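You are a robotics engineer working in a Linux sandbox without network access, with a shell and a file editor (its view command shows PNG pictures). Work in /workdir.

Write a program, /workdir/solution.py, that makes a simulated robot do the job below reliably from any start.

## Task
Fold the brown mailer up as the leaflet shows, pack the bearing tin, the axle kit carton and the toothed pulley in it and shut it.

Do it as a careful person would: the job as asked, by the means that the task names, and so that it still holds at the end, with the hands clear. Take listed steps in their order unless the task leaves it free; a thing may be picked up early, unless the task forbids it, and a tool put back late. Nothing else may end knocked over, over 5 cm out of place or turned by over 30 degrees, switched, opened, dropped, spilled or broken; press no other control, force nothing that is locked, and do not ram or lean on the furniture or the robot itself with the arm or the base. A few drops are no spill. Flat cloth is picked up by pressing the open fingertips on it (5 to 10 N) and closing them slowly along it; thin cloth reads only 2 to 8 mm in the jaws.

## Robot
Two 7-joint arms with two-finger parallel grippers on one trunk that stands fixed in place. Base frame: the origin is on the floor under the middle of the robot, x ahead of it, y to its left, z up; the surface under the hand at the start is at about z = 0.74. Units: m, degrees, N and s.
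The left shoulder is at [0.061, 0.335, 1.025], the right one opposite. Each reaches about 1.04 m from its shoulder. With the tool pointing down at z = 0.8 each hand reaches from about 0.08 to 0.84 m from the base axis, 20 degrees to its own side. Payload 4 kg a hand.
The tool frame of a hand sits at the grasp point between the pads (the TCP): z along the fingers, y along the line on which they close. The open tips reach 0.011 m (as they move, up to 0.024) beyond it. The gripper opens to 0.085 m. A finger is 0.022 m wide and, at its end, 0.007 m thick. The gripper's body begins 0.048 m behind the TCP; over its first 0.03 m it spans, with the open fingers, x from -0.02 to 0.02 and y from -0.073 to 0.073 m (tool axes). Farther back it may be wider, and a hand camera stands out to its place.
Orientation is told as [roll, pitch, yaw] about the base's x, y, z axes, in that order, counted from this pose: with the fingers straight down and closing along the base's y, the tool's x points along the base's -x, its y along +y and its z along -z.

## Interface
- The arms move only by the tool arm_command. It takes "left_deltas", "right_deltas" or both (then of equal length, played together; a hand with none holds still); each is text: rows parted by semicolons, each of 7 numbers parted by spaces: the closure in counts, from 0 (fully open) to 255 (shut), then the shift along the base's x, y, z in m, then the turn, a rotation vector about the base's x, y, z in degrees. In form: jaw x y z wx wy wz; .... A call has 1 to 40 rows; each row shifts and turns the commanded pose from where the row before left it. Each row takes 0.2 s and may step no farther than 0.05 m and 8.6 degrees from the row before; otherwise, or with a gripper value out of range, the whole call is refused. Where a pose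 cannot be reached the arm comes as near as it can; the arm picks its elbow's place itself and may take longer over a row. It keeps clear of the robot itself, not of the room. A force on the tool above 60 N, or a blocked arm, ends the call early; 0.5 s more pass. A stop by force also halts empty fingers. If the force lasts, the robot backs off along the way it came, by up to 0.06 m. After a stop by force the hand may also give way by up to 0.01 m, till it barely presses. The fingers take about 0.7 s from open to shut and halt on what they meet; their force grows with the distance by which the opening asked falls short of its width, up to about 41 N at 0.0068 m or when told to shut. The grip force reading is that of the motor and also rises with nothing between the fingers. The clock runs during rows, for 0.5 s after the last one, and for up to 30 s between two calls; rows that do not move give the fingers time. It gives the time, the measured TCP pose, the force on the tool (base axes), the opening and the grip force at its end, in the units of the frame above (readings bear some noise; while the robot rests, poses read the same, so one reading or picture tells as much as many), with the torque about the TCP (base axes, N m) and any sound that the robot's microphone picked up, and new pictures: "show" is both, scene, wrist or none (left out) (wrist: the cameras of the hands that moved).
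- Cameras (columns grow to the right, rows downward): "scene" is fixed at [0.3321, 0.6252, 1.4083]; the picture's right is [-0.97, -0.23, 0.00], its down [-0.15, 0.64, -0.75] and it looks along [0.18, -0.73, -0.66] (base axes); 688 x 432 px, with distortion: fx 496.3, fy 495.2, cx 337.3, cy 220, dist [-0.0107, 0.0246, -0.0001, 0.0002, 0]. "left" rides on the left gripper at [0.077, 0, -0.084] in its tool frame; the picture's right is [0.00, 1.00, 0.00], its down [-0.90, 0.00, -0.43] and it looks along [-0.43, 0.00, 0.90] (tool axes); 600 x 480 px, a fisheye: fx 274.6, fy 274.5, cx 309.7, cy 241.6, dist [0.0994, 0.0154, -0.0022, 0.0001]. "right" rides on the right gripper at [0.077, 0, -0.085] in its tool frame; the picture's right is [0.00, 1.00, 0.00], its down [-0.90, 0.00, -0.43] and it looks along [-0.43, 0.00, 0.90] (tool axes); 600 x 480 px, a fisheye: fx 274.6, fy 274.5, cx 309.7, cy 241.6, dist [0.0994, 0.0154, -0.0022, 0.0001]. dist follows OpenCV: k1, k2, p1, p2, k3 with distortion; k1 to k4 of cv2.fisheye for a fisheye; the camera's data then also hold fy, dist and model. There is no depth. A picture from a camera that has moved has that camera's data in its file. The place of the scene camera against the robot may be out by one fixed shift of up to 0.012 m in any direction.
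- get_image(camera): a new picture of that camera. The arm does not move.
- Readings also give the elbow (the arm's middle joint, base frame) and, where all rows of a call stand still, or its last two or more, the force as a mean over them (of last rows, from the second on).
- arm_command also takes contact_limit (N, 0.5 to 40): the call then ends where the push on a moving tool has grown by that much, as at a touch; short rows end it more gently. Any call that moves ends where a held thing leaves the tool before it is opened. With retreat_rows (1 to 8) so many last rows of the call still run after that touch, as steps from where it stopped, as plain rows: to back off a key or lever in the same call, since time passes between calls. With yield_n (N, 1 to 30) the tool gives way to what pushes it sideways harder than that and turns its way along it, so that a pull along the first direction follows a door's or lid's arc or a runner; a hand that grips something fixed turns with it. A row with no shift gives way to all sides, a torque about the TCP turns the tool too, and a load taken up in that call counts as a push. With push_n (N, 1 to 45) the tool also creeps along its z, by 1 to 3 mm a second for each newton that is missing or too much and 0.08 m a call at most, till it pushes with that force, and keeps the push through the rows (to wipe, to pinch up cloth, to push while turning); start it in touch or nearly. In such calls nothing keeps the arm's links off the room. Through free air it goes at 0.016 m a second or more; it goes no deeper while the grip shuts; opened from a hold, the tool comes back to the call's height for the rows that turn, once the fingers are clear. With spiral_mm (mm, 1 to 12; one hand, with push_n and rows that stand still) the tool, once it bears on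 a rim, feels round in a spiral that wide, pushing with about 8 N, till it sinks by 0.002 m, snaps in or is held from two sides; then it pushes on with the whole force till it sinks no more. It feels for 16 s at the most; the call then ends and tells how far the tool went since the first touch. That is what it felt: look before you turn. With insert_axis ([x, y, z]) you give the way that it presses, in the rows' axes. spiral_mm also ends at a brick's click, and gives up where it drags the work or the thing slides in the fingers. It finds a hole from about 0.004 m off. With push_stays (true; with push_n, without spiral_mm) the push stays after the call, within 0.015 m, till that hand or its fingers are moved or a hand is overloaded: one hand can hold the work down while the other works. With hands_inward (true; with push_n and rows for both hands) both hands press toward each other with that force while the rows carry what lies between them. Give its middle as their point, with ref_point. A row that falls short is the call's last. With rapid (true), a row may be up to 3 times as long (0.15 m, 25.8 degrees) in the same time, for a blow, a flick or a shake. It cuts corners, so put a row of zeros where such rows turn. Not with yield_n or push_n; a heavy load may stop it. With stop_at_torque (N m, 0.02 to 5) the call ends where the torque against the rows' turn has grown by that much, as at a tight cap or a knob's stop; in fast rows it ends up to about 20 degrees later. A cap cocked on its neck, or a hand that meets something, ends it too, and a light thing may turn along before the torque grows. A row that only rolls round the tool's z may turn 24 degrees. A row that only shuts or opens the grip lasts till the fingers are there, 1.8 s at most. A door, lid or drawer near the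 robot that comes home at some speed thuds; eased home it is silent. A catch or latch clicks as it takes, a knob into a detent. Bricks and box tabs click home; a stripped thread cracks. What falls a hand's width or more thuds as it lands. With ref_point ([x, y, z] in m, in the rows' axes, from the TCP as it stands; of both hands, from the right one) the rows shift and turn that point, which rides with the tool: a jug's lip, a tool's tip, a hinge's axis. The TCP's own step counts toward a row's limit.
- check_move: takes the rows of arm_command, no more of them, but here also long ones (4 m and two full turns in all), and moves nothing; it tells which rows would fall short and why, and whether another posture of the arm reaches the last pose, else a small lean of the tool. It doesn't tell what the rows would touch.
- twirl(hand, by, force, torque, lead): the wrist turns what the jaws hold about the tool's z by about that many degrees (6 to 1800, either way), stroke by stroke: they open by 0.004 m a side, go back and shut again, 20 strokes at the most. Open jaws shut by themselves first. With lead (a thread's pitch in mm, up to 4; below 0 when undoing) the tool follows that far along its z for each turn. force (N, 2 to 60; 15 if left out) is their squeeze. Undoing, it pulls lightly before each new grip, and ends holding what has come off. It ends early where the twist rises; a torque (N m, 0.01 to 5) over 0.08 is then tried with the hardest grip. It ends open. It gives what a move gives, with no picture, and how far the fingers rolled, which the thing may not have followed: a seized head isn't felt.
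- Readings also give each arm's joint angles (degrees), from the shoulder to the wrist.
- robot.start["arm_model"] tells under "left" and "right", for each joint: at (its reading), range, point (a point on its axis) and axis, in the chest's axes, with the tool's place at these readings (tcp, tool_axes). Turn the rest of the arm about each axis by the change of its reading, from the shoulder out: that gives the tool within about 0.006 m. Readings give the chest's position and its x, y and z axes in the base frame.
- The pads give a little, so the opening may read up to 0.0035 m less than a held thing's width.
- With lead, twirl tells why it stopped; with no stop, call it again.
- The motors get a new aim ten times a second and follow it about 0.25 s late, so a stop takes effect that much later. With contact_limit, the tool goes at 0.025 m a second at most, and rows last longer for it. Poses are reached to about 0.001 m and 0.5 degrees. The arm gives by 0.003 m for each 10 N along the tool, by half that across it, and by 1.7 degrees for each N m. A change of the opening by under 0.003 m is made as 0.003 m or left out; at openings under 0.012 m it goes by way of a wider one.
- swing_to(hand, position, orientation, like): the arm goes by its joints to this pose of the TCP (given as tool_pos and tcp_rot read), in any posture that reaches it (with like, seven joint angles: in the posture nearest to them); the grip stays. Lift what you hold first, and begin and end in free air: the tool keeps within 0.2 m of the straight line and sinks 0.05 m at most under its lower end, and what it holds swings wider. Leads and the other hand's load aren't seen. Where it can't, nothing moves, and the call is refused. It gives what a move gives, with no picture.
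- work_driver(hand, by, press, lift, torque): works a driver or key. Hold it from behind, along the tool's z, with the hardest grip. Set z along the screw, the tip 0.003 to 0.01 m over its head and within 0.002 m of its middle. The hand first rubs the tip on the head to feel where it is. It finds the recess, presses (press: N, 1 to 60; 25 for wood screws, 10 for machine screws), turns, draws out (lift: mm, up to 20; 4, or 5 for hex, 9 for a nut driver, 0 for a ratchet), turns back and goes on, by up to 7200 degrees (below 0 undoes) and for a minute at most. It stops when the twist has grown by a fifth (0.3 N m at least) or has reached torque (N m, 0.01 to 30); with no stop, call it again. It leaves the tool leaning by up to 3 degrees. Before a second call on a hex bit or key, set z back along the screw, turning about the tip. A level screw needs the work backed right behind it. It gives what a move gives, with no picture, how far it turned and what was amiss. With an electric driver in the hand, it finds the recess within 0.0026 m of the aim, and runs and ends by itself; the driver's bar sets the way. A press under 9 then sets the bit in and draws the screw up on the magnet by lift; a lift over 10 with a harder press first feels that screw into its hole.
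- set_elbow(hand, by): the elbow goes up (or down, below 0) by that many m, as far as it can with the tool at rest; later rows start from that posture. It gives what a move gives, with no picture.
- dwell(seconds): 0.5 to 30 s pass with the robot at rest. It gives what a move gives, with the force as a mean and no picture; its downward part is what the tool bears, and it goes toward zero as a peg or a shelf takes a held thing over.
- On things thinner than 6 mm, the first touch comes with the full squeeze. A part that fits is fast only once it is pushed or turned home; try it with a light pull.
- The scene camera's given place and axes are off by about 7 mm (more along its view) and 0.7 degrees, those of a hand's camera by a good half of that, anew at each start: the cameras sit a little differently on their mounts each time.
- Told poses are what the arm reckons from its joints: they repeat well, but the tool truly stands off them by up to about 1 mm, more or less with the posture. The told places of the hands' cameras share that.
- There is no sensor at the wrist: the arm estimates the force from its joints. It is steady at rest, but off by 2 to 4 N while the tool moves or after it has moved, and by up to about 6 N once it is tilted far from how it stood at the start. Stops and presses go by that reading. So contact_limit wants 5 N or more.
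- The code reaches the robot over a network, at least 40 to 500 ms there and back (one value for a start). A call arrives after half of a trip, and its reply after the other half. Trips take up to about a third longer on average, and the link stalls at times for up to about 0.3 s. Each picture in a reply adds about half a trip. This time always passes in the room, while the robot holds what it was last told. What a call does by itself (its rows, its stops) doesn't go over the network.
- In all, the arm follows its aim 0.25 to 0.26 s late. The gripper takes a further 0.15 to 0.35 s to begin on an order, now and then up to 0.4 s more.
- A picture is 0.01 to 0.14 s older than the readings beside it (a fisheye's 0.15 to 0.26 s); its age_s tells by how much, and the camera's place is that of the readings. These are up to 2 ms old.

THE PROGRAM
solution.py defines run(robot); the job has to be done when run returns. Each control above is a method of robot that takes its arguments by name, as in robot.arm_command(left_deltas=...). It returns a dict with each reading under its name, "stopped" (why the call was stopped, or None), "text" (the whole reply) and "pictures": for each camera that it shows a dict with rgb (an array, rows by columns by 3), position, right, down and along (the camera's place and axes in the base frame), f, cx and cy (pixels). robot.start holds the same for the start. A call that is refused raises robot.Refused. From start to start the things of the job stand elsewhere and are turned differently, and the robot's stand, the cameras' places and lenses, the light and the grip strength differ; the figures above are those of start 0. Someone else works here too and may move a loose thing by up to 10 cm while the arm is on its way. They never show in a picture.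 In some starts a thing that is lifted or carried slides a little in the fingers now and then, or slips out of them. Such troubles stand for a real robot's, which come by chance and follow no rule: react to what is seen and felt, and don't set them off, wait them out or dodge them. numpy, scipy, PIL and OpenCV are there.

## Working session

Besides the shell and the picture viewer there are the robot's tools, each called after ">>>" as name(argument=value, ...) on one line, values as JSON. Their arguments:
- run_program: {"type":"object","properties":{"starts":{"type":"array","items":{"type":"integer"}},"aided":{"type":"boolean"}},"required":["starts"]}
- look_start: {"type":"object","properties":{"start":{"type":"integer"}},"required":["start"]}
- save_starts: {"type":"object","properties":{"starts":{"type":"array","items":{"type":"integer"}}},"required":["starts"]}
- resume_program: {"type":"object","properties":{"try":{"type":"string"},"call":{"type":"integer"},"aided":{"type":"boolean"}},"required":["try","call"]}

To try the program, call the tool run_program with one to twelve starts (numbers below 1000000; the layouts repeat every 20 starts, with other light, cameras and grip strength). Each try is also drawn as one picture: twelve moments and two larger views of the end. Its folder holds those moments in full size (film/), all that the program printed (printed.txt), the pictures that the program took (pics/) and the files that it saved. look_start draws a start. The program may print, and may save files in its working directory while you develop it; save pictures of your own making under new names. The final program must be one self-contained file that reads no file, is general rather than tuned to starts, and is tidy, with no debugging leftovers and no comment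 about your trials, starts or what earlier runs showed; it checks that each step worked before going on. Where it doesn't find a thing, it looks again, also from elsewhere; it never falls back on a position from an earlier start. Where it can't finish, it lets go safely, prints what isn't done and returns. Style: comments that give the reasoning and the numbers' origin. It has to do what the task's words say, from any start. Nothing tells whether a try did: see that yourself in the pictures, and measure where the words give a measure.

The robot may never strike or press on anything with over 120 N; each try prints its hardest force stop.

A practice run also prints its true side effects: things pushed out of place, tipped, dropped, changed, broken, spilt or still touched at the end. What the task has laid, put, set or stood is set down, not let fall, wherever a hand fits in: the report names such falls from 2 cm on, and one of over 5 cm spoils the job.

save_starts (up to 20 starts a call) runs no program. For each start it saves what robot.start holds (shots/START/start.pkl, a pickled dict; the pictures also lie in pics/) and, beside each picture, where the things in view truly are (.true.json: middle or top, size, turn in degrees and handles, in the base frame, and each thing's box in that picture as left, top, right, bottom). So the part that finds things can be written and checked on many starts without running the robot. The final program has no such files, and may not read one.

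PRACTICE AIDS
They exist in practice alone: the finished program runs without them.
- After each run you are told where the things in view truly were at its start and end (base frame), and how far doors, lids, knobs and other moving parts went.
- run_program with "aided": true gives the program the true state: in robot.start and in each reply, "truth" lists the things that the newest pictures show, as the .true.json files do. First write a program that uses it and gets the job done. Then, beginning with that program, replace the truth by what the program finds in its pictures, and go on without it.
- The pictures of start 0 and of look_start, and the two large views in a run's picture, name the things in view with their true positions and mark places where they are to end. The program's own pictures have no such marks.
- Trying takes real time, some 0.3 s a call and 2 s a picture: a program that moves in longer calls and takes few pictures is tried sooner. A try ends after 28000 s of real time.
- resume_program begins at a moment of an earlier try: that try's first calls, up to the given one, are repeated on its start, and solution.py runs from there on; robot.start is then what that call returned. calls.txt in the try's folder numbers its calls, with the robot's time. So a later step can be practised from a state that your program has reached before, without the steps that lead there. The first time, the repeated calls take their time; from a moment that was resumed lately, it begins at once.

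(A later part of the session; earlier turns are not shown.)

```bash
cd /workdir/src; sed -n 400,780p p5_job.py
```

```text
            self.hold_down(LEFT, pressing(-38, e * 88, W - 0.5 * U, U, 40.0), 60 + 3 * angles[wall(e)])
            angles[wall(e)] = 0
            self.look()
            self.lift_flap(RIGHT, lambda a: ear_lift(e, a))
            self.go(RIGHT, ear_grip(e, 0, 88, 36, 12), ear_grip(e, 0, 80, 36, 4), *[ear_grip(e, 0)] * 3)
            self.withdraw(LEFT)
            self.go(LEFT, flap_hold(LEFT).raised_to(60))
            self.press(LEFT, flap_hold(LEFT), 22)
        else:  # a wall that is part way up holds its ear out already
            self.hold_down(LEFT, flap_hold(LEFT))
            ready = ear_grip(e, angles[wall(e)], max(angles[ear(RIGHT, e)], 65 - angles[wall(e)]), 50)
            self.go(RIGHT, ready.drawn_back(70).raised_to(140), ready.drawn_back(70), ready.slow(15), *[ready._replace(gap=0)] * 3)
        if self.arms.gap(RIGHT) < CARD / 2:
            raise Trouble('the ear of the %s could not be gripped' % wall(e))

    def raise_wall(self, e):
        """Card springs back to about 0.58 of the angle it was held at, so the wall is held at 146 degrees."""
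        self.get_ready(wall(e), ear(LEFT, e), ear(RIGHT, e))
        if self.box.angles[wall(e)] > 76:
            return
        self.take_ear(e)
        self.go(RIGHT, *[ear_grip(e, a) for a in np.linspace(0, 146, 31) if a >= self.box.angles[wall(e)]])
        self.arms.wait(20)
        self.go(RIGHT, *[ear_grip(e, a) for a in np.linspace(146, 88, 13)])
        self.box.angles.update({wall(e): 88, ear(LEFT, e): -8, ear(RIGHT, e): 0})
        if self.arms.gap(RIGHT) < CARD / 2:
            raise Trouble('the ear of the %s slipped out of the fingers' % wall(e))
        self.withdraw(LEFT)
        self.look(hands=[LEFT])
        grip = self.told(RIGHT)
        self.carry_back(RIGHT)
        self.go(RIGHT, *[grip.with_gap(30)] * 2, grip.with_gap(30).drawn_back(80))
        self.withdraw(RIGHT)
        self.look(wall(e), ear(LEFT, e), ear(RIGHT, e))
        if self.box.angles[wall(e)] < 76:
            raise Trouble('the %s does not stay up' % wall(e))

    def fold_ear(self, k, e):
        """Pushed nearly flat on its wall and held, an ear springs back to a little over 90 degrees."""
        angles = self.box.angles
        for attempt in range(3):
            first = angles[wall(e)]
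            start = ear_push(k, e, first, -10, 14)
            self.go(k, start.drawn_back(75).raised_to(140), start.drawn_back(75), start.slow(25))
            # The push also takes the wall back to about 72 degrees.
            stroke = np.linspace(-10, 168 + 5 * attempt, 24)
            poses = [ear_push(k, e, np.interp(a, [90, 160], [first, min(first, 74)]), a) for a in stroke]
            self.go(k, *poses)
            self.arms.wait(10)
            self.go(k, *poses[:10:-1], poses[11].drawn_back(90))
            angles.update({wall(e): min(first, 74), ear(k, e): 95})
            self.withdraw(k)
            self.look(wall(e), ear(k, e))
            if angles[ear(k, e)] > 84:
                return
        raise Trouble('the %s does not stay in' % ear(k, e))

    def true_back_wall(self, k):
        """Under 84 degrees an ear's corner stands so high that a side wall cannot be rolled over it."""
        angles = self.box.angles
        for top in (94, 97, 100):
            if angles[wall(BACK)] > 84:
                return
            first = angles[wall(BACK)] - 4
            start = back_nudge(k, first, 8)
            beside = start.shifted(110 * k * U + 10 * W)
            self.go(k, beside.raised_to(160), beside, start.slow(25), *[back_nudge(k, a) for a in np.linspace(first, top, 8)])
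            self.arms.wait(2)
            print('nudge', self.felt(k).tip - self.told(k).tip, self.arms.force(k))
            end = back_nudge(k, 80)
            self.go(k, end.slow(8), beside.slow(30))
            angles[wall(BACK)] = 87
            self.withdraw(k)
            self.look(wall(BACK))
        if angles[wall(BACK)] < 82:
            raise Trouble('the back wall does not stand upright')

    def fold_ears(self, k):
        self.get_ready(*map(wall, END), *[ear(k, e) for e in END])
        self.hold_down(-k, flap_hold(-k))
        for e in END:
            if self.box.angles[ear(k, e)] < 84:
                self.look(wall(e))
                self.fold_ear(k, e)
        if k == LEFT:
            self.true_back_wall(k)
        self.withdraw(-k)

    def take_front_wall(self, k):
        """Grips the front wall as it leans and sets it upright."""
        angles = self.box.angles
        for _ in range(4):
            ready = front_grip(k, angles[wall(FRONT)], 34)
            self.go(k, ready.drawn_back(60).raised_to(140), *[ready.drawn_back(60)] * 2)
            self.arms.settle(k)
            if self.look() > 4:
                continue
            self.go(k, ready.slow(20), *[front_grip(k, angles[wall(FRONT)])] * 3)
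            if CARD / 2 < self.arms.gap(k) < 2 * CARD:
                # A little short of upright it leaves the inner wall room to swing past.
                goal = 87 if angles[side_panels(RIGHT)[1]] > 80 else 85
                self.go(k, *[front_grip(k, a) for a in np.linspace(angles[wall(FRONT)], goal, 4)])
                angles[wall(FRONT)] = goal
                return
            self.go(k, ready, ready, ready.drawn_back(60))
            self.withdraw(k)
            self.look(wall(FRONT))
        raise Trouble('the front wall could not be gripped')

    def leave_front_wall(self, k):
        self.go(k, *[front_grip(k, self.box.angles[wall(FRONT)], gap) for gap in (0, 30, 30)])
        self.withdraw(k)

    def pinch_side(self, k):
        """Closes the fingers on both walls, low down, so that the tabs scrape over the base to their slots."""
        for gap, u in ((38, 92), (28, 92), (20, 91), (0, 84)):
            self.go(k, *[side_pinch(k, 0, 14, gap, u)] * 2)
        for _ in range(4):
            self.arms.wait(0.5)
            print('pinch', self.arms.gap(k))
            if self.arms.gap(k) < 2.3 * CARD:  # it should read outer wall, ears and inner wall
                raise Trouble('the fingers missed the %s side wall' % SIDE[k])
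            if self.arms.gap(k) < 4 * CARD:
                return
            # The tabs have jammed on the base. Rocking the hand outward lifts the inner wall off it.
            self.go(k, *[side_pinch(k, -6, 14, 26, 92)] * 2)
            self.go(k, *[side_pinch(k, -6, 14, 0, 81)] * 2, *[side_pinch(k, a, 15, 0, 83) for a in (-2, 2, 6, 9, 4, 0)])
        raise Trouble('the tabs of the %s side wall jam on the base' % SIDE[k])

    def press_home(self, k):
        """The fingers keep the walls together, but loosely, while the palm presses the wall top down.

        A slot leaves its tab only a millimetre of play, so the inner finger also draws the inner
        wall against the ears; 6 mm of give in the arm make about 8 N.
        """
        middle = self.felt(k).tip[0]
        for outward, gap in ((6, 11), (9, 10.6), (2, 10.2)):
            above = side_press(middle + k * outward, 21, gap)
            self.go(k, *[self.told(k).with_gap(gap + 0.5)] * 2, above.slow(8), above)
            self.eyes.tab(k, 'loose')
            self.go(k, above.shifted(-26 * W).slow(1), contact_limit=40)
            print('home', self.arms.gap(k), self.arms.force(k), self.felt(k).tip, self.arms.heard)
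            if 'click' in self.arms.heard:
                break
        self.go(k, side_press(middle, 21, gap).slow(5), *[side_press(middle, 21, 26)] * 2)
        self.eyes.tab(k, 'open')

    def fork_side(self, k):
        """Gets under the flat side flap, raises the outer wall and bends the inner one over till it lies level."""
        hold, scoop = self.told(-k), side_scoop(k)
        self.box.angles[side_panels(k)[0]] = 40
        # Tipped by 8.5 degrees, the box lifts the far end of the flap by 45 mm.
        self.go_both({-k: [tipping(-k, hold, a) for a in np.linspace(1, 8.5, 5)],
                      k: [scoop.drawn_back(55).raised_to(130), scoop.drawn_back(55)]})
        self.go(k, scoop.slow(10), scoop)
        self.go_both({-k: [tipping(-k, hold, a) for a in (6, 4, 2, 0)] + [hold.shifted(-2 * W)],
                      k: [side_fork(k, 40, 0).with_gap(0).slow(6)]})
        self.go(k, *[side_fork(k, 40, 0)] * 4,
                *[side_fork(k, a, b) for a, b in zip(range(40, 90, 7), (2, 5, 8, 10, 12, 13, 14, 15))],
                *[side_fork(k, 90, b) for b in (25, 35, 45, 55, 65, 75, 83, 90)])

    def fork_curled_side(self, k):
        """The same for a flap that has been rolled before and has sprung part way back."""
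        poses = [tipping(k, side_fork(k, 90, 90), a) for a in np.linspace(95 - self.box.angles[side_panels(k)[0]], 0, 8)]
        self.go(k, poses[0].drawn_back(70).raised_to(140), poses[0].drawn_back(70), poses[0].slow(15), *poses)

    def roll_side(self, k):
        """Raises an outer side wall, rolls the inner one over the ears and presses its tabs into the slots."""
        angles, names = self.box.angles, side_panels(k)
        shapes = [dict(zip(names, shape)) for shape in SIDE_SHAPES]
        if angles[names[0]]:
            self.eyes.choose_shape(self.eyes.pictures(), shapes)
        self.get_ready(*map(wall, END))
        self.take_front_wall(-k)
        if angles[names[0]]:  # it has been worked on before
            self.eyes.choose_shape(self.eyes.pictures([k]), shapes)
        if angles[names[0]] > 80:
            self.go(k, side_pinch(k, 0, 140, 38, 104), side_pinch(k, 0, 30, 38, 104).slow(20))
        else:
            self.fork_curled_side(k) if angles[names[1]] > 30 else self.fork_side(k)
            self.go(k, *[side_pinch(k, lean, w) for lean, w in ((32, 46), (24, 44), (16, 42), (9, 37))], *[side_pinch(k, 4, 24, 48)] * 2)
        self.arms.heard = ''
        self.pinch_side(k)
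        self.go(-k, front_grip(-k, 90).shifted(-2 * W).slow(3))
        angles.update(dict.fromkeys(names + [ear(k, e) for e in END] + [wall(FRONT)], 90))
        self.press_home(k)
        self.withdraw(k)
        self.leave_front_wall(-k)
        self.look(*map(wall, END))
        if 'click' not in self.arms.heard:
            raise Trouble('the tabs of the %s side wall did not click home' % SIDE[k])

    # ------------------------------------------------------------ packing and shutting

    def put_in(self, item):
        """Carries a thing low to the side of the box, lifts it over the wall and sets it down in its slot."""
        slot = SLOTS[item.name]
        k, grasp = self.pick(item, slot.forward)
        shut = self.arms.told[k]
        R = rot(V, -np.sign(slot.u) * slot.inward) @ axes(W - V * tan(slot.forward), -V)
        # The thing is tilted with the hand; its lower edge is to end 1 mm over the floor.
        centre = np.array([slot.u, slot.v, CARD + 1 + item.width / 2 * sin(slot.inward) + item.height / 2])
        there = Pose(centre + R @ shut.R.T @ (shut.tip - item.frame.origin - W * item.height / 2), R, shut.gap)
        # It comes down clear of its neighbour and of the wall, and is slid the last 7 mm.
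        down = there.shifted(-7 * V + 1.5 * W)
        above = down.drawn_back(88)
        beside = above._replace(tip=np.array([k * 190, -25, 42]))
        lost = self.arms.move({k: [shut.shifted(28 * W).slow(14), beside.in_base(self.box.frame).slow(30)]}, carrying=True)
        if not lost and self.holds(k, item):
            self.look(hands=[-k])
            way = [beside.raised_to(above.tip[2]), above, down.drawn_back(25).slow(21), down.slow(8), there.slow(3)]
            self.go(k, *way, carrying=True)
        item.frame = Frame(*self.arms.told[k].tip[:2], item.frame.yaw)
        loose = self.told(k).with_gap(item.width + 6)
        self.go(k, loose, loose, loose.drawn_back(max(10, 115 - loose.tip[2])).slow(20))
        self.withdraw(k)

    def lies_inside(self, item):
        """Looks straight down into the box, and notes where the thing lies in it."""
        k = -int(np.sign(SLOTS[item.name].u))
        self.go(k, *[overlooking(k)] * 2)
        views = self.eyes.pictures([k])
        self.withdraw(k)
        spot = self.eyes.spot_item(item, views, CARD)
        if spot is None or not self.over_floor(spot):
            return False
        if not self.eyes.find_item(item, views, CARD):
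            item.frame = item.frame._replace(x=spot[0], y=spot[1])
        return True

    def pack(self, item):
        slot = SLOTS[item.name]
        self.get_ready()
        for _ in range(5):
            if not self.over_floor(item.frame.origin):
                self.put_in(item)
                self.look()
            if self.lies_inside(item):
                break
            self.search(item)
        else:
            raise Trouble('the %s did not get into the box' % item.name)
        item.packed = True
        # A thing that slid in the fingers may lie in another's slot, or where a wing or the tuck flap comes down.
        for _ in range(3):
            u, v, _ = self.box.frame.to_local(item.frame.origin)
            print(item.name, 'lies at %.1f %.1f' % (u, v))
            if np.hypot(u - slot.u, v - slot.v) < 9:
                return
            start = pressing(u, v, W - U * (u + slot.u) / 250 - V * (max(v, slot.v) + 15) / 130, -V, w=CARD + item.height)
            self.drag(LEFT if u > 0 else RIGHT, start, start.tip + (slot.u - u) * U + (slot.v - v) * V)
            self.look()
            self.lies_inside(item)

    def fold_wing(self, k, gap):
        """One finger sweeps the wing round, then the hand closes on wing and lid."""
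        angles = dict(self.box.angles)
        behind = wing_push(k, angles, 0, 16)
        self.go(k, behind.drawn_back(70).raised_to(150), behind.drawn_back(70), behind.slow(25),
                *[wing_push(k, angles, a) for a in range(0, 136, 9)])
        self.go(k, *[lid_grip(k, angles, g, u).slow(4) for g, u in ((48, 46), (36, 48), (24, 52), (gap, 55), (gap, 55))])

    def shut(self):
        angles = self.box.angles
        self.get_ready('lid')
        for _ in range(4):
            self.go(RIGHT, *[wall_pinch(RIGHT, 40).raised_to(140)] * 2)
            if self.look(hands=[LEFT]) < 4:
                break
        self.go(RIGHT, wall_pinch(RIGHT, 40).slow(20), *[wall_pinch(RIGHT)] * 2)
        self.look('lid', hands=[LEFT])
        self.fold_wing(LEFT, 0)
        print('wing gap', self.arms.gap(LEFT))
        if not 1.3 * CARD < self.arms.gap(LEFT) < 3 * CARD:
            raise Trouble('the fingers missed the left lid wing')
        angles[wing(LEFT)] = 180
        self.go(RIGHT, *[wall_pinch(RIGHT, 30)] * 2)
        self.look_at_lid()
        self.fold_wing(RIGHT, 12)
        self.arms.wait(6)
        self.go(RIGHT, *[lid_grip(RIGHT, angles, g, u).slow(4) for g, u in ((24, 52), (40, 50), (60, 45))],
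                *[wing_push(RIGHT, angles, a) for a in range(135, 80, -9)], wing_push(RIGHT, angles, 88).drawn_back(100))
        angles[wing(RIGHT)] = 95
        self.look_at_lid(wing(RIGHT))
        self.tuck_in()
        self.press_lid()

    def look_at_lid(self, *creases):
        """The box shifts a little whenever only its lid is held, so the free hand looks before each move."""
        self.withdraw(RIGHT)
        self.look('lid', *creases, hands=[RIGHT])

    def lid_turned(self, angle):
        """Where the left hand has to be to bring the lid that it holds to that angle."""
        (R0, t0), (R1, t1) = placing('lid', self.box.angles), placing('lid', {**self.box.angles, 'lid': angle})
        grip = self.told(LEFT)
        return grip._replace(tip=R1 @ R0.T @ (grip.tip - t0) + t1, R=R1 @ R0.T @ grip.R)

    def tuck_in(self):
        """The right hand bends the tuck flap under while the left one lowers it behind the front wall.

        At 115 degrees its end passes 9 mm inside the wall; bent further it would meet the wing.
        """
        angles = self.box.angles
        stages = ((50, 115, 45), (55, 115, 44), (59, 114, 40), (63, 112, 35), (66, 110, 30), (68, 108, 27))
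        for attempt in range(3):
            self.go(LEFT, *map(self.lid_turned, np.linspace(angles['lid'], 45, 9)))
            angles['lid'] = 45
            self.look_at_lid('tuck flap')
            more = 4 * attempt
            start = tuck_push(RIGHT, angles, angles['tuck flap'], 45, 15)
            self.go(RIGHT, self.told(RIGHT).raised_to(250), start.raised_to(250), start,
                    *[tuck_push(RIGHT, angles, a, 45) for a in np.linspace(angles['tuck flap'], 115 + more, 14)])
            self.go_both({LEFT: [self.lid_turned(lid) for lid, _, _ in stages],
                          RIGHT: [tuck_push(RIGHT, {**angles, 'lid': lid}, tuck + more, distance) for lid, tuck, distance in stages]})
            angles['lid'] = 68
            away = tuck_push(RIGHT, angles, 108, 27, 14)
            self.go(RIGHT, away.slow(7), away.shifted(70 * W))
            self.withdraw(RIGHT)
            # Inside it rests against the wall; outside it has sprung back.
            self.eyes.choose_shape(self.eyes.pictures([RIGHT]), [{'tuck flap': 104}, {'tuck flap': 55}])
            self.look_at_lid()
            if angles['tuck flap'] > 80:
                return
        raise Trouble('the tuck flap does not go in')

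    def press_lid(self):
        """The right hand takes the lid over from the left one and presses it home."""
        angles = self.box.angles
        for force in (10, 16, 22):
            above = lid_press(RIGHT, angles, 25)
            self.go(RIGHT, self.told(RIGHT).raised_to(170), above.raised_to(170), above, lid_press(RIGHT, angles).slow(8))
            if self.arms.told[LEFT].gap == 0:
                loose = self.told(LEFT).with_gap(14).shifted(4 * outer_face('lid', angles, 0, 0)[1])
                self.go(LEFT, loose, loose, loose.drawn_back(70).slow(8))
                self.withdraw(LEFT)
            self.go(RIGHT, *[lid_press(RIGHT, {**angles, 'lid': a}) for a in np.linspace(angles['lid'], 90, 8)])
            self.bear_down(RIGHT, force)
            # Card that is held for a while loses some of its spring.
            self.arms.wait(15)
            print('lid', self.felt(RIGHT).tip, self.arms.force(RIGHT), self.arms.heard[-30:])
            self.withdraw(RIGHT)
            self.arms.wait(5)
            angles.update({'lid': 90, 'tuck flap': 90, wing(LEFT): 100})
            self.look('lid')
            if angles['lid'] > 85:
                return
        raise Trouble('the lid does not stay shut')

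    def attempt(self, step):
        """Each step begins by seeing how far it has got, so one that fails can simply be begun again."""
        for tries_left in (3, 2, 1, 0):
            try:
                return step()
            except Trouble as trouble:
                print('AGAIN', trouble)
                self.let_go()
                if not tries_left or step == self.shut:
                    raise

    def steps(self):
        """The leaflet's order."""
        yield 'find the things', self.survey
        yield 'lay the blank square', self.square_up
        for e in END:
            yield 'raise the ' + wall(e), lambda: self.raise_wall(e)
        for k in SIDE:
            yield 'fold the %s ears in' % SIDE[k], lambda: self.fold_ears(k)
        for k in SIDE:
            yield 'roll the %s side wall in' % SIDE[k], lambda: self.roll_side(k)
        for item in self.items:
            yield 'pack the ' + item.name, lambda: self.pack(item)
        yield 'shut the lid', self.shut


def distance_to_item(item, point):
    """From a point of the table to the outline of a thing."""
    along, across = np.abs(item.frame.to_local(point)[:2])
    if item.is_round:
        return np.hypot(along, across) - item.width / 2
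    return np.hypot(max(0, along - item.length / 2), max(0, across - item.width / 2))
```

```bash
cd /workdir; sed -n '/== 8/,$p' runs/037_start40/log.txt | cut -c1-220; echo; sed -n '/== 11/,$p' runs/037_start41/log.txt | cut -c1-260; cat src/dry.py
```

```text
== 8 pack the bearing tin t=577 call=213
#215 get_ready<pack 0% (470 -0 -90) err -1.5 -1.3 0.8 
#217 still_there<pick bear (419 340 84) true (420 339 -125)
#222 put_in<pack 0% (471 1 -91) err -0.9 -0.4 0.3 
#227 pack 0% (471 -0 -90) err -1.4 -1.2 0.8 
#230 lies_inside<pack bear (502 24 38) true (501 27 147)
bearing tin lies at -24.5 30.9
== 9 pack the axle kit carton t=613 call=230
#232 get_ready<pack 0% (470 -0 -90) err -1.5 -1.3 0.8 
#234 still_there<pick axle (413 -395 81) true (413 -395 -99)
#239 put_in<pack 0% (470 -0 -90) err -1.8 -1.2 0.5 
#244 pack 0% (477 -1 -89) err -1.4 -1.4 0.3 
#247 lies_inside<pack axle (473 -37 176) true (473 -37 -4)
axle kit carton lies at 35.6 -4.4
#254 pack 0% (477 -2 -89) err -1.4 -1.6 0.3 
#257 lies_inside<pack axle (473 -37 176) true (473 -37 -4)
axle kit carton lies at 35.4 -4.7
#264 pack 0% (477 -1 -89) err -1.4 -1.5 0.2 
#267 lies_inside<pack axle (472 -37 176) true (473 -37 -4)
axle kit carton lies at 35.5 -5.2
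#274 pack 0% (477 -1 -89) err -1.4 -1.4 0.3 
#277 lies_inside<pack axle (473 -38 176) true (473 -37 -4)
== 10 pack the toothed pulley t=714 call=277
#280 get_ready<pack 0% (477 -2 -89) err -1.3 -1.6 0.4 
#282 still_there<pick toot (521 -378 -86) true (521 -379 -81)
#287 put_in<pack 0% (476 -2 -89) err -1.6 -1.5 0.2 
#292 pack 0% (480 -10 -88) err -1.1 -1.6 0.2 
#295 lies_inside<pack toot (458 14 75) true (457 19 6)
toothed pulley lies at -24.2 -21.1
== 11 shut the lid t=749 call=295
#298 get_ready<shut 0% (480 -10 -88) err -1.0 -1.7 0.2 
#300 shut 0% (480 -10 -88) err -1.4 -1.6 0.1 
#302 shut 0% (480 -10 -88) err -1.3 -1.0 0.0 
wing gap 6.5
#307 look_at_lid<shut 0% (481 -9 -87) err -1.1 -1.0 -0.3 LLW=180/172
#313 look_at_lid<shut 0% (484 -10 -85) err -0.6 -0.5 -0.4 RLW=95/95
#316 look_at_lid<tuck_in 0% (485 -11 -85) err -1.3 -0.7 -0.5 BW=91/91 lid=44/44
#322 look_at_lid<tuck_in 0% (485 -11 -86) err -1.4 -0.9 -0.2 lid=69/68 TF=57/57
#324 look_at_lid<tuck_in 1% (484 -11 -86) err -1.0 -0.8 -0.2 lid=45/45
#330 look_at_lid<tuck_in 0% (485 -11 -86) err -1.3 -0.8 0.4 lid=69/68 TF=104/104
lid [  8.6 -38.6  68. ] [-0.7 -1.   9.5]  click, click
#340 press_lid<shut 0% (485 -5 -87) err -1.4 -0.5 0.1 lid=90 TF=90 LLW=100/103
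DONE t=892

== 11 shut the lid t=697 call=289
#291 get_ready<shut 0% (476 -1 -92) err 0.1 -0.3 -0.0 
#293 shut 0% (476 -2 -92) err 0.1 -0.5 -0.2 
#295 shut 0% (476 -2 -92) err 0.1 -0.8 -0.1 
wing gap 6.7
#300 look_at_lid<shut 0% (477 3 -92) err 0.5 0.3 -0.7 LLW=180/172
#306 look_at_lid<shut 0% (481 1 -89) err 0.2 1.0 -0.2 RLW=95/94
#309 look_at_lid<tuck_in 0% (482 1 -90) err 0.7 1.0 0.2 BW=91/91 lid=44/44
#315 look_at_lid<tuck_in 0% (481 2 -89) err -1.0 1.1 -0.2 TILT2 FW=83/84 lid=57/59 TF=96/97 LWT=90/89
lid [  2.9 -35.   51. ] [-1.4 -0.7  1.4]  click, click
#325 press_lid<shut LOST 17% (481 2 -89) err 17.0 -123.9 -14.2 FW=83/89 lid=90/29 TF=90/58 LIW=90/91 LLW=100/104
AGAIN the mailer does not look as it should
TROUBLE the mailer does not look as it should [[-51.2, 51.4, -60.3, 109.5, -3.4, 40.7, 94.9], [-50.3, 53.4, -62.3, 107.2, 0.7, 42.6, 91.3]] 
"""dry run on a mock robot with mock eyes: dry.py START FIRST LAST"""
import sys,pickle,json,types; sys.path[:0]=['/workdir/dev']
import numpy as np, clear as C
from scipy.spatial.transform import Rotation as Rot
from scipy.spatial import cKDTree
S=types.ModuleType('S'); exec(compile(''.join(open('/workdir/src/'+f).read() for f in('p1_shape.py','p2_arms.py','p3_eyes.py','p4_moves.py','p5_job.py')),'sol','exec'),S.__dict__)
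short=lambda k:''.join(w[0] for w in k.split()).upper() if ' ' in k else k
N=int(sys.argv[1]); first=int(sys.argv[2]); last=int(sys.argv[3]); T={}
for c in ('scene','left','right'): T.update({x['name']:x for x in json.load(open(f'/workdir/shots/{N}/pics/000_{c}.true.json'))['things']})
tf=lambda n:S.Frame(1000*T[n]['centre'][0],1000*T[n]['centre'][1],T[n]['yaw'])
class Eyes:
    def __init__(s,robot,box): s.box=box; s.table_edge=240; s.leaflet_x=760; s.n=0
    def pictures(s,hands=S.SIDE): m.t+=1.2*len(hands); return list(hands)
    def survey(s,v): s.box.frame=tf('brown mailer'); return True
    def find_item(s,i,v,floor=0):
        if floor: sl=S.SLOTS[i.name]; s.n+=1; d=OFF if s.n%2 else(0,0); i.frame=S.Frame(*s.box.frame.to_base([sl.u+d[0],sl.v+d[1],0])[:2],0)
        i.frame=i.frame or tf(i.name); return True
    def spot_item(s,i,v,floor=0): return s.box.frame.origin
    def follow_mailer(s,v,c): return True
    def peek(s): pass
    def tab(s,*a): pass
    latest=[]
    def choose_shape(s,v,sh): s.box.angles.update(sh[SHAPE])
SHAPE=int(sys.argv[5]) if len(sys.argv)>5 else 0
OFF=eval(sys.argv[4]) if len(sys.argv)>4 else (0,0)
S.Eyes=Eyes
class Mock:
    Refused=KeyError
    def __init__(s):
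        s.start=pickle.load(open(f'/workdir/shots/{N}/start.pkl','rb')); s.t=0
        s.p={h:np.array(s.start[h+'_tool_pos']) for h in ('left','right')}; s.R={h:Rot.from_euler('xyz',s.start[h+'_tcp_rot'],degrees=True).as_matrix()@S.STRAIGHT_DOWN for h in s.p}; s.g={h:85. for h in s.p}
    def pose(s,h): return S.Pose(1000*s.p[h]+s.R[h][:,2]*S.reach(s.g[h]),s.R[h],s.g[h])
    def read(s):
        r={'stopped':None,'text':'heard: click','time_s':s.t}
        for h in s.p: r.update({h+'_tool_pos':s.p[h],h+'_tcp_rot':Rot.from_matrix(s.R[h]@S.STRAIGHT_DOWN).as_euler('xyz',degrees=True),h+'_finger_gap':s.g[h]/1000,h+'_wrist_force':[0,0,0],h+'_joint angles':[0]*7})
        return r
    def dwell(s,seconds):
        s.t+=seconds; r=s.read()
        if seconds==.5: r['left_finger_gap']=r['right_finger_gap']=.0095
        return r
    def swing_to(s,hand,position,orientation,like): s.p[hand]=np.array(position); s.R[hand]=Rot.from_euler('xyz',orientation,degrees=True).as_matrix()@S.STRAIGHT_DOWN; return s.read()
    def arm_command(s,left_deltas=None,right_deltas=None,**kw):
        f=sys._getframe(1); st=[]
        while f.f_code.co_name!='<module>':
            if f.f_code.co_name not in('move','go','go_both','<lambda>','attempt','call'): st.append(f.f_code.co_name)
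            f=f.f_back
        rows={h:[list(map(float,r.split())) for r in d.split(';')] for h,d in (('left',left_deltas),('right',right_deltas)) if d}
        n=len(next(iter(rows.values()))); worst={}; s.t+=.2*n+.8
        def note(key,val,txt):
            if key not in worst or val<worst[key][0]: worst[key]=(val,txt)
        for i in range(n):
            for h,v in rows.items():
                r=v[i]; assert np.linalg.norm(r[1:4])<=.05 and np.linalg.norm(r[4:])<=8.6,r
                s.p[h]=s.p[h]+r[1:4]; s.R[h]=Rot.from_rotvec(np.radians(r[4:])).as_matrix()@s.R[h]; s.g[h]=min(85,85.2*(1-r[0]/255))
            F=job.box.frame or S.Frame(2000,0,0); P={h:s.pose(h).in_frame(F) for h in s.p}
            for h in rows:
                k=1 if h=='right' else -1; d=S.stretch(k,s.pose(h)); hd=S.heading_of(k,s.R[h])
                if d<260 or d>705: note(h[0]+' stretch',d,'%.0f'%d)
                if hd<-15 or hd>290: note(h[0]+' heading',hd,'%.0f'%hd)
                if P[h].tip[2]<330 and st[0]!='square_up':
                    for d,part,thing in C.clearance(P[h],job.box.angles):
                        if d<7 and (part not in('pad','back') or st[0] in('put_in','drag','withdraw','lies_inside') and thing!='table'): note(h[0]+' '+short(thing),d,'%.0f/%s@%d'%(d,part,i))
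            if np.linalg.norm(P['left'].tip-P['right'].tip)<450:
                d=cKDTree(np.vstack(list(C.world(P['left']).values()))).query(np.vstack(list(C.world(P['right']).values()))[::3])[0].min()
                if d<30: note('HANDS',d,'%.0f@%d'%(d,i))
        if worst: print('  ','<'.join(st[:2]),n,' '.join(k+'='+v[1] for k,v in worst.items()))
        r=s.read()
        if 'raise_wall' in st and s.g['right']<2: r['right_finger_gap']=.0032
        if st[0] in('take_front_wall','fold_wing'):
            for h in rows: r[h+'_finger_gap']=max(r[h+'_finger_gap'],.0032 if st[0][0]=='t' else .0052)
        if st[0] in('pick','park','put_in'):
            for h in rows: r[h+'_finger_gap']+=.009*(s.g[h]<45)
        return r
m=Mock(); job=S.Job(m)
for i,(name,step) in enumerate(job.steps()):
    if i==first>1:
        job.box.frame=job.workplace
        for it,p in zip(job.items,((420,370,0),(430,-400,0),(540,-370,0))): it.frame=S.Frame(*p)
        A=job.box.angles
        if first>=4: A.update({'back wall':84,'front wall':86})
        if first>=6: A.update({n:95 for n in S.PANELS if 'ear' in n}); A.update({'back wall':86,'front wall':72})
        if first>=8: A.update({n:90 for n in S.PANELS if 'ear' in n or 'wall' in n}); A['lid']=2
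    if i==0 or first<=i<=last: print('==',name); step()
print('time',m.t)
```

```bash
cd /workdir; for s in 40 42; do grep -n "put_in\|pick" runs/037_start$s/joints.txt | cut -c1-200 | tail -22; echo; done; cd src; python3 dry.py 0 8 10
```

```text
140:219 arm_command pick<put_in [  3  41 -18 122  56  38  27] [ 333  321 1345] [1 1 0] [-50  49 -56 111 -10  40 101] [ 255 -574 1307] [1 0 0]
141:220 arm_command pick<put_in [  3  40 -18 122  56  39  27] [ 330  322 1347] [-1  2  0] [-50  49 -56 111 -10  40 101] [ 255 -574 1307] [1 0 0]
142:221 arm_command put_in<pack [ 14  39 -34 124  76  45  75] [ 314  273 1355] [ 0  0 -1] [-50  49 -56 111 -10  40 101] [ 255 -574 1307] [1 0 0]
143:223 arm_command put_in<pack [ 28  53 -34  95  66  58  85] [ 358  176 1279] [1 1 0] [-50  49 -56 111 -10  40 101] [ 255 -574 1307] [ 1  0 -2]
144:224 arm_command put_in<pack [ 30  45 -39  92  57  67  90] [ 318  188 1325] [1 1 0] [-50  49 -56 111 -10  40 101] [ 255 -574 1307] [ 1  0 -2]
145:225 arm_command withdraw<put_in [-49  49 -57 109  -8  42 100] [ 259  574 1304] [-1  0 -2] [-50  49 -56 111 -10  40 101] [ 255 -574 1307] [ 1  0 -2]
148:233 arm_command pick<put_in [-49  49 -57 109  -8  42 100] [ 260  574 1304] [0 0 0] [-17  32 -21 120  36  37  50] [ 270 -399 1383] [-2  1 -1]
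149:235 arm_command pick<put_in [-49  49 -57 109  -8  42 100] [ 260  574 1304] [0 0 0] [-15  35 -18 122  40  32  46] [ 289 -397 1372] [-2  1  0]
150:236 arm_command pick<put_in [-49  49 -57 109  -8  42 100] [ 260  574 1304] [0 0 0] [-13  37 -16 122  42  29  44] [ 307 -393 1360] [-2  0  0]
151:237 arm_command pick<put_in [-49  49 -57 109  -8  42 100] [ 260  574 1304] [0 0 0] [-13  37 -16 122  42  30  44] [ 304 -393 1362] [-1  0  0]
152:238 arm_command put_in<pack [-49  49 -57 109  -8  42 100] [ 260  574 1304] [0 0 0] [ 10  42 -38 113  59  54  95] [ 338 -289 1338] [-2  1 -1]
153:240 arm_command put_in<pack [-49  49 -57 109  -8  42 100] [ 260  574 1304] [-1  1  0] [ 27  55 -37  88  55  66  95] [ 368 -183 1271] [-8  1 13]
154:241 arm_command put_in<pack [-49  49 -57 109  -8  42 100] [ 260  574 1304] [-1  1  0] [ 28  49 -41  82  48  77 101] [ 339 -187 1306] [-2  0 -2]
155:242 arm_command withdraw<put_in [-49  49 -57 109  -8  42 100] [ 260  574 1304] [-1  0  0] [-50  48 -56 111 -12  41 103] [ 254 -569 1312] [ 2  1 -2]
180:281 arm_command pick<put_in [-51  50 -59 111  -6  39  96] [ 255  581 1300] [0 0 0] [-23  42 -26 101  25  44  79] [ 313 -445 1341] [ 0  1 -1]
181:283 arm_command pick<put_in [-51  50 -59 111  -6  39  96] [ 255  581 1300] [ 1  0 -1] [-22  44 -25 102  27  40  78] [ 327 -446 1329] [ 0  0 -1]
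182:284 arm_command pick<put_in [-51  50 -59 111  -6  39  96] [ 255  581 1300] [ 0  0 -1] [-21  46 -23 102  28  37  77] [ 339 -446 1318] [-1  1  0]
183:285 arm_command pick<put_in [-51  50 -59 111  -6  39  96] [ 255  581 1300] [ 0  0 -1] [-22  46 -24 102  28  38  77] [ 336 -446 1320] [-1  0 -1]
184:286 arm_command put_in<pack [-51  50 -59 111  -6  39  96] [ 255  581 1300] [ 0  1 -1] [-23  47 -53 112  43  40 128] [ 338 -456 1314] [ 0  1 -1]
185:288 arm_command put_in<pack [-51  50 -59 111  -6  39  96] [ 255  581 1300] [ 0  0 -1] [ 10  55 -46  95  44  42 109] [ 399 -280 1269] [-1  1 -2]
186:289 arm_command put_in<pack [-51  50 -59 111  -6  39  96] [ 255  581 1300] [-1  0 -1] [  3  46 -54  93  36  54 115] [ 361 -321 1319] [ 0  1 -1]
187:290 arm_command withdraw<put_in [-51  50 -59 111  -6  39  96] [ 255  581 1300] [-1  0 -1] [-49  50 -57 108  -7  43  99] [ 265 -576 1298] [ 2  1 -1]

146:227 arm_command pick<put_in [  4  40 -17 124  58  37  25] [ 330  318 1347] [0 0 0] [-49  48 -56 111 -11  40 102] [ 255 -568 1312] [0 0 0]
147:228 arm_command pick<put_in [  4  40 -18 124  57  38  25] [ 327  320 1350] [1 0 3] [-49  48 -56 111 -11  40 102] [ 255 -568 1312] [ 0  0 -1]
148:229 arm_command put_in<pack [ 13  38 -34 124  77  45  76] [ 313  276 1357] [ 0  1 -1] [-49  48 -56 111 -11  40 102] [ 255 -568 1312] [0 0 0]
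149:231 arm_command put_in<pack [ 28  53 -34  95  67  58  85] [ 358  177 1280] [ 0  1 -1] [-49  48 -56 111 -11  40 102] [ 255 -568 1312] [ 0  0 -1]
150:232 arm_command put_in<pack [ 30  45 -40  93  58  66  90] [ 317  189 1327] [0 0 1] [-49  48 -56 111 -11  40 102] [ 255 -568 1312] [ 0  0 -1]
151:233 arm_command withdraw<put_in [-49  49 -57 109  -8  43 100] [ 261  573 1303] [1 1 2] [-49  48 -56 111 -11  40 102] [ 255 -568 1312] [0 0 0]
154:241 arm_command pick<put_in [-49  49 -57 109  -8  43 100] [ 261  573 1304] [2 2 2] [-20  28 -23 130  40  32  47] [ 240 -402 1398] [ 2 -1  1]
155:243 arm_command pick<put_in [-49  49 -57 109  -8  43 100] [ 261  573 1303] [1 2 1] [-16  31 -17 132  47  26  41] [ 268 -395 1385] [2 0 0]
156:244 arm_command pick<put_in [-49  49 -57 109  -8  43 100] [ 261  573 1303] [1 2 1] [-12  34 -13 132  51  22  36] [ 290 -386 1373] [2 0 1]
157:245 arm_command pick<put_in [-49  49 -57 109  -8  43 100] [ 261  573 1303] [1 2 1] [-13  34 -14 132  50  23  37] [ 287 -388 1374] [1 0 0]
158:246 arm_command put_in<pack [-49  49 -57 109  -8  43 100] [ 261  573 1303] [0 2 2] [  9  43 -39 113  59  54  93] [ 340 -290 1336] [ 1 -1 -2]
159:248 arm_command put_in<pack [-49  49 -57 109  -8  43 100] [ 261  573 1303] [0 2 1] [ 26  56 -39  88  56  66  94] [ 374 -186 1266] [-2 -1 10]
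160:249 arm_command put_in<pack [-49  49 -57 109  -8  43 100] [ 261  573 1303] [1 2 1] [ 28  49 -43  82  49  77  99] [ 342 -189 1303] [1 0 0]
161:250 arm_command withdraw<put_in [-49  49 -57 109  -8  43 100] [ 261  573 1303] [1 1 1] [-51  49 -58 112  -9  39  99] [ 251 -577 1307] [0 0 0]
186:289 arm_command pick<put_in [-50  50 -58 110  -7  40  98] [ 257  580 1301] [2 1 1] [-24  37 -29 113  29  37  72] [ 285 -439 1363] [1 0 1]
187:291 arm_command pick<put_in [-50  50 -58 110  -7  40  98] [ 257  580 1301] [2 2 1] [-23  40 -26 114  31  34  71] [ 303 -438 1351] [ 1 -1  1]
188:292 arm_command pick<put_in [-50  50 -58 110  -7  40  98] [ 257  580 1301] [1 2 1] [-21  42 -24 114  33  30  69] [ 318 -436 1340] [1 0 0]
189:293 arm_command pick<put_in [-50  50 -58 110  -7  40  98] [ 257  580 1301] [1 2 1] [-22  41 -24 114  32  31  69] [ 314 -437 1343] [ 0  0 -2]
190:294 arm_command put_in<pack [-50  50 -58 110  -7  40  98] [ 257  580 1301] [1 2 0] [-24  48 -55 112  46  41 125] [ 340 -463 1310] [ 1 -1 -1]
191:296 arm_command put_in<pack [-50  50 -58 110  -7  40  98] [ 257  580 1301] [0 2 0] [  9  56 -48  95  46  43 107] [ 403 -284 1265] [ 0  1 -1]
192:297 arm_command put_in<pack [-50  50 -58 110  -7  40  98] [ 257  580 1301] [0 2 0] [  3  47 -56  92  38  54 113] [ 366 -323 1314] [ 1  1 -1]
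193:298 arm_command withdraw<put_in [-50  50 -58 110  -7  40  98] [ 257  580 1300] [1 2 0] [-50  51 -59 108  -5  42  96] [ 262 -583 1294] [ 0  0 -1]

== find the things
== pack the bearing tin
   put_in<pack 17 l base=3/pad@16 l lid=2/box@16 l FW=5/cam@16
   put_in<pack 7 l lid=2/box@0 l base=4/pad@0 l FW=5/cam@0
bearing tin lies at -26.0 29.0
== pack the axle kit carton
   put_in<pack 17 r base=4/pad@16 r lid=7/box@16
   put_in<pack 7 r base=3/pad@0 r lid=7/box@0 r RIW=7/link@0 r RWT=7/link@0
axle kit carton lies at 37.0 6.0
== pack the toothed pulley
   put_in<pack 17 r base=3/pad@16
   put_in<pack 8 r base=4/pad@0
toothed pulley lies at -20.0 -18.0
time 133.00000000000006
```

```bash
cd /workdir; for s in 41 42 43; do sed -n '/== 8/,/== 11/p' runs/037_start$s/log.txt | grep -v "get_ready\|still_there" | cut -c1-120 | awk '!/lies_inside/' | head -24; echo; done; cat dev/clear.py
```

```text
== 8 pack the bearing tin t=597 call=238
#247 put_in<pack 0% (476 -0 -92) err 0.8 0.8 -0.2 LBE=90/90
#252 pack 0% (476 -1 -92) err 0.6 -0.5 0.3 
bearing tin lies at -24.5 29.7
== 9 pack the axle kit carton t=631 call=255
#264 put_in<pack 0% (476 -2 -92) err 0.5 -0.8 0.1 
#269 pack 0% (476 -2 -92) err 0.5 -0.5 0.3 
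axle kit carton lies at 39.0 7.5
== 10 pack the toothed pulley t=664 call=272
#281 put_in<pack 0% (475 -2 -92) err 0.3 -0.8 0.1 
#286 pack 0% (476 -1 -92) err 0.1 -0.2 -0.1 
toothed pulley lies at -16.0 -18.7
== 11 shut the lid t=697 call=289

== 8 pack the bearing tin t=547 call=221
#230 put_in<pack 0% (471 1 -91) err -0.5 -0.3 -0.2 
#235 pack 0% (470 0 -91) err -0.7 -1.0 0.2 
bearing tin lies at -26.4 27.5
== 9 pack the axle kit carton t=581 call=238
#247 put_in<pack 0% (470 0 -91) err -0.8 -0.7 -0.0 
#252 pack 0% (476 -0 -89) err -1.3 -1.1 -0.4 
axle kit carton lies at 36.7 -3.8
#262 pack 0% (476 -0 -89) err -1.2 -1.3 -0.3 
axle kit carton lies at 36.2 16.9
#272 pack 0% (476 -0 -89) err -1.2 -1.3 -0.3 
axle kit carton lies at 36.5 16.8
#282 pack 0% (476 -0 -89) err -1.3 -1.3 -0.3 
== 10 pack the toothed pulley t=673 call=285
#295 put_in<pack 0% (476 -0 -89) err -1.4 -1.1 -0.4 
#300 pack 0% (476 -0 -89) err -1.4 -1.1 -0.3 
toothed pulley lies at -16.4 -18.0
== 11 shut the lid t=705 call=303

== 8 pack the bearing tin t=567 call=221
#230 put_in<pack 0% (472 -1 -90) err -1.5 -1.7 0.2 
#235 pack 0% (472 -0 -89) err -2.1 -1.2 0.7 
bearing tin lies at -21.5 28.5
== 9 pack the axle kit carton t=602 call=238
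#247 put_in<pack 0% (471 1 -90) err -2.9 -0.4 0.2 
#252 pack 0% (479 -1 -87) err -1.5 -1.1 -0.1 
axle kit carton lies at 34.6 -8.2
#262 pack 0% (480 -1 -87) err -1.4 -1.1 -0.0 
axle kit carton lies at 33.5 -11.1
#272 pack 0% (480 -1 -87) err -1.4 -1.2 -0.0 
axle kit carton lies at 33.2 -9.4
#282 pack 0% (480 -1 -87) err -1.4 -1.2 -0.1 
== 10 pack the toothed pulley t=699 call=285
#295 put_in<pack 0% (479 -0 -87) err -2.1 -0.0 -0.4 
#300 pack 0% (479 -1 -87) err -1.6 -1.2 0.1 
toothed pulley lies at -16.7 -19.7
== 11 shut the lid t=732 call=303

"""offline clearance checks: gripper (sampled) against panels, table and the other gripper"""
from geom import *
from functools import lru_cache
from scipy.spatial import cKDTree
def _prism(poly,x0,x1,step=4):
    pts=[]; poly=np.array(poly,float); xs=np.linspace(x0,x1,int((x1-x0)/step)+2)
    for a,b in zip(poly,np.roll(poly,-1,0)):
        for t in np.linspace(0,1,int(np.linalg.norm(b-a)/step)+2)[:-1]:
            q=a+(b-a)*t; pts+=[(x,q[0],q[1]) for x in xs]
    return np.array(pts)
@lru_cache(None)
def hand(gap):
    """points in tool axes from the tips' middle, by part"""
    c=gap/2; r=reach(gap); P={}
    ko=np.interp(gap,[0,43,85],[68,75,93])+r; yo=np.interp(gap,[0,43,85],[60,64,73])
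    def both(p): return np.vstack([p,p*[1,-1,1]])
    P['pad']=both(_prism([(c,0),(c+7,0),(c+7,37),(c,37)],-11,11,3))
    P['back']=both(_prism([(c+7,0.5),(c+12,8),(c+12,30),(c+7,30)],-9,9,3))
    P['foll']=both(_prism([(c+3,30),(c+12,30),(c+28,42),(c+28,49),(c+3,49)],-15,15))
    P['link']=both(np.vstack([_prism([(c+3,42),(c+14,42),(20,r+75),(6,r+75)],-19.5,19.5),_prism([(c+20,45),(c+30,43),(yo,ko),(yo-4,ko+12),(30,r+88)],-10,10)]))
    P['palm']=_prism([(-20,r+48),(20,r+48),(37,r+75),(-37,r+75)],-19.5,19.5)
    P['body']=np.array([(R*cd(a),R*sd(a),r+h) for h in range(75,330,8) for R in [38 if h<135 else 48] for a in range(0,360,12)])
    P['box']=_prism([(-22,r+75),(22,r+75),(22,r+115),(-22,r+115)],-58,-37,6)
    P['cam']=_prism([(-17,r+70),(17,r+70),(17,r+110),(-17,r+110)],60,97,5)
    P['mod']=_prism([(-55,r+130),(55,r+130),(55,r+165),(-55,r+165)],45,90,8)
    return {k:p*[1,1,-1] for k,p in P.items()}
def world(pose):
    tip,R,gap=pose[:3]; return {k:p@R.T+tip for k,p in hand(round(gap)).items()}
def polydist(q,poly):
    poly=np.array(poly,float); d=np.full(len(q),1e9); ins=np.zeros(len(q),bool)
    for a,b in zip(poly,np.roll(poly,-1,0)):
        t=np.clip((q-a)@(b-a)/((b-a)@(b-a)),0,1); d=np.minimum(d,np.linalg.norm(q-a-t[:,None]*(b-a),axis=1))
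        if a[1]!=b[1]: ins^=((a[1]>q[:,1])!=(b[1]>q[:,1]))&(q[:,0]<a[0]+(q[:,1]-a[1])*(b[0]-a[0])/(b[1]-a[1]))
    return np.where(ins,0,d)
def clearance(pose,ang,touch=(),other=None):
    """sorted (mm, part, thing); the pad's and back's distances to panels in touch are left out"""
    W=world(pose); out=[]
    names=list(W); allp=np.vstack([W[k] for k in names]); idx=np.concatenate([[i]*len(W[k]) for i,k in enumerate(names)])
    def add(d,thing):
        m=np.ones(len(d),bool) if thing not in touch else idx>1
        i=np.argmin(np.where(m,d,1e9)); out.append((round(float(d[i]),1),names[idx[i]],thing))
    add(allp[:,2],'table')
    for n,(_,_,_,poly) in PANELS.items():
        R,t=place(n,ang); q=(allp-t)@R
        add(np.hypot(polydist(q[:,:2],poly),q[:,2]-1.5)-1.5,n)
    if other is not None: add(cKDTree(np.vstack(list(world(other).values()))).query(allp)[0],'other')
    return sorted(out)
def wrist(pose,h,x0=450,y0=0):
    tip,R,gap=pose[:3]; w=tip-R[:,2]*(310+reach(gap))
    b=np.array([x0+w[1],y0-w[0],740+w[2]]); return round(np.linalg.norm(b-[61,335 if h=='left' else -335,1025])),b.round()
def show(tag,pose,ang,touch=(),other=None,h=None,lim=12):
    print(tag,[c for c in clearance(pose,ang,touch,other) if c[0]<lim][:4],wrist(pose,h) if h else '')
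```

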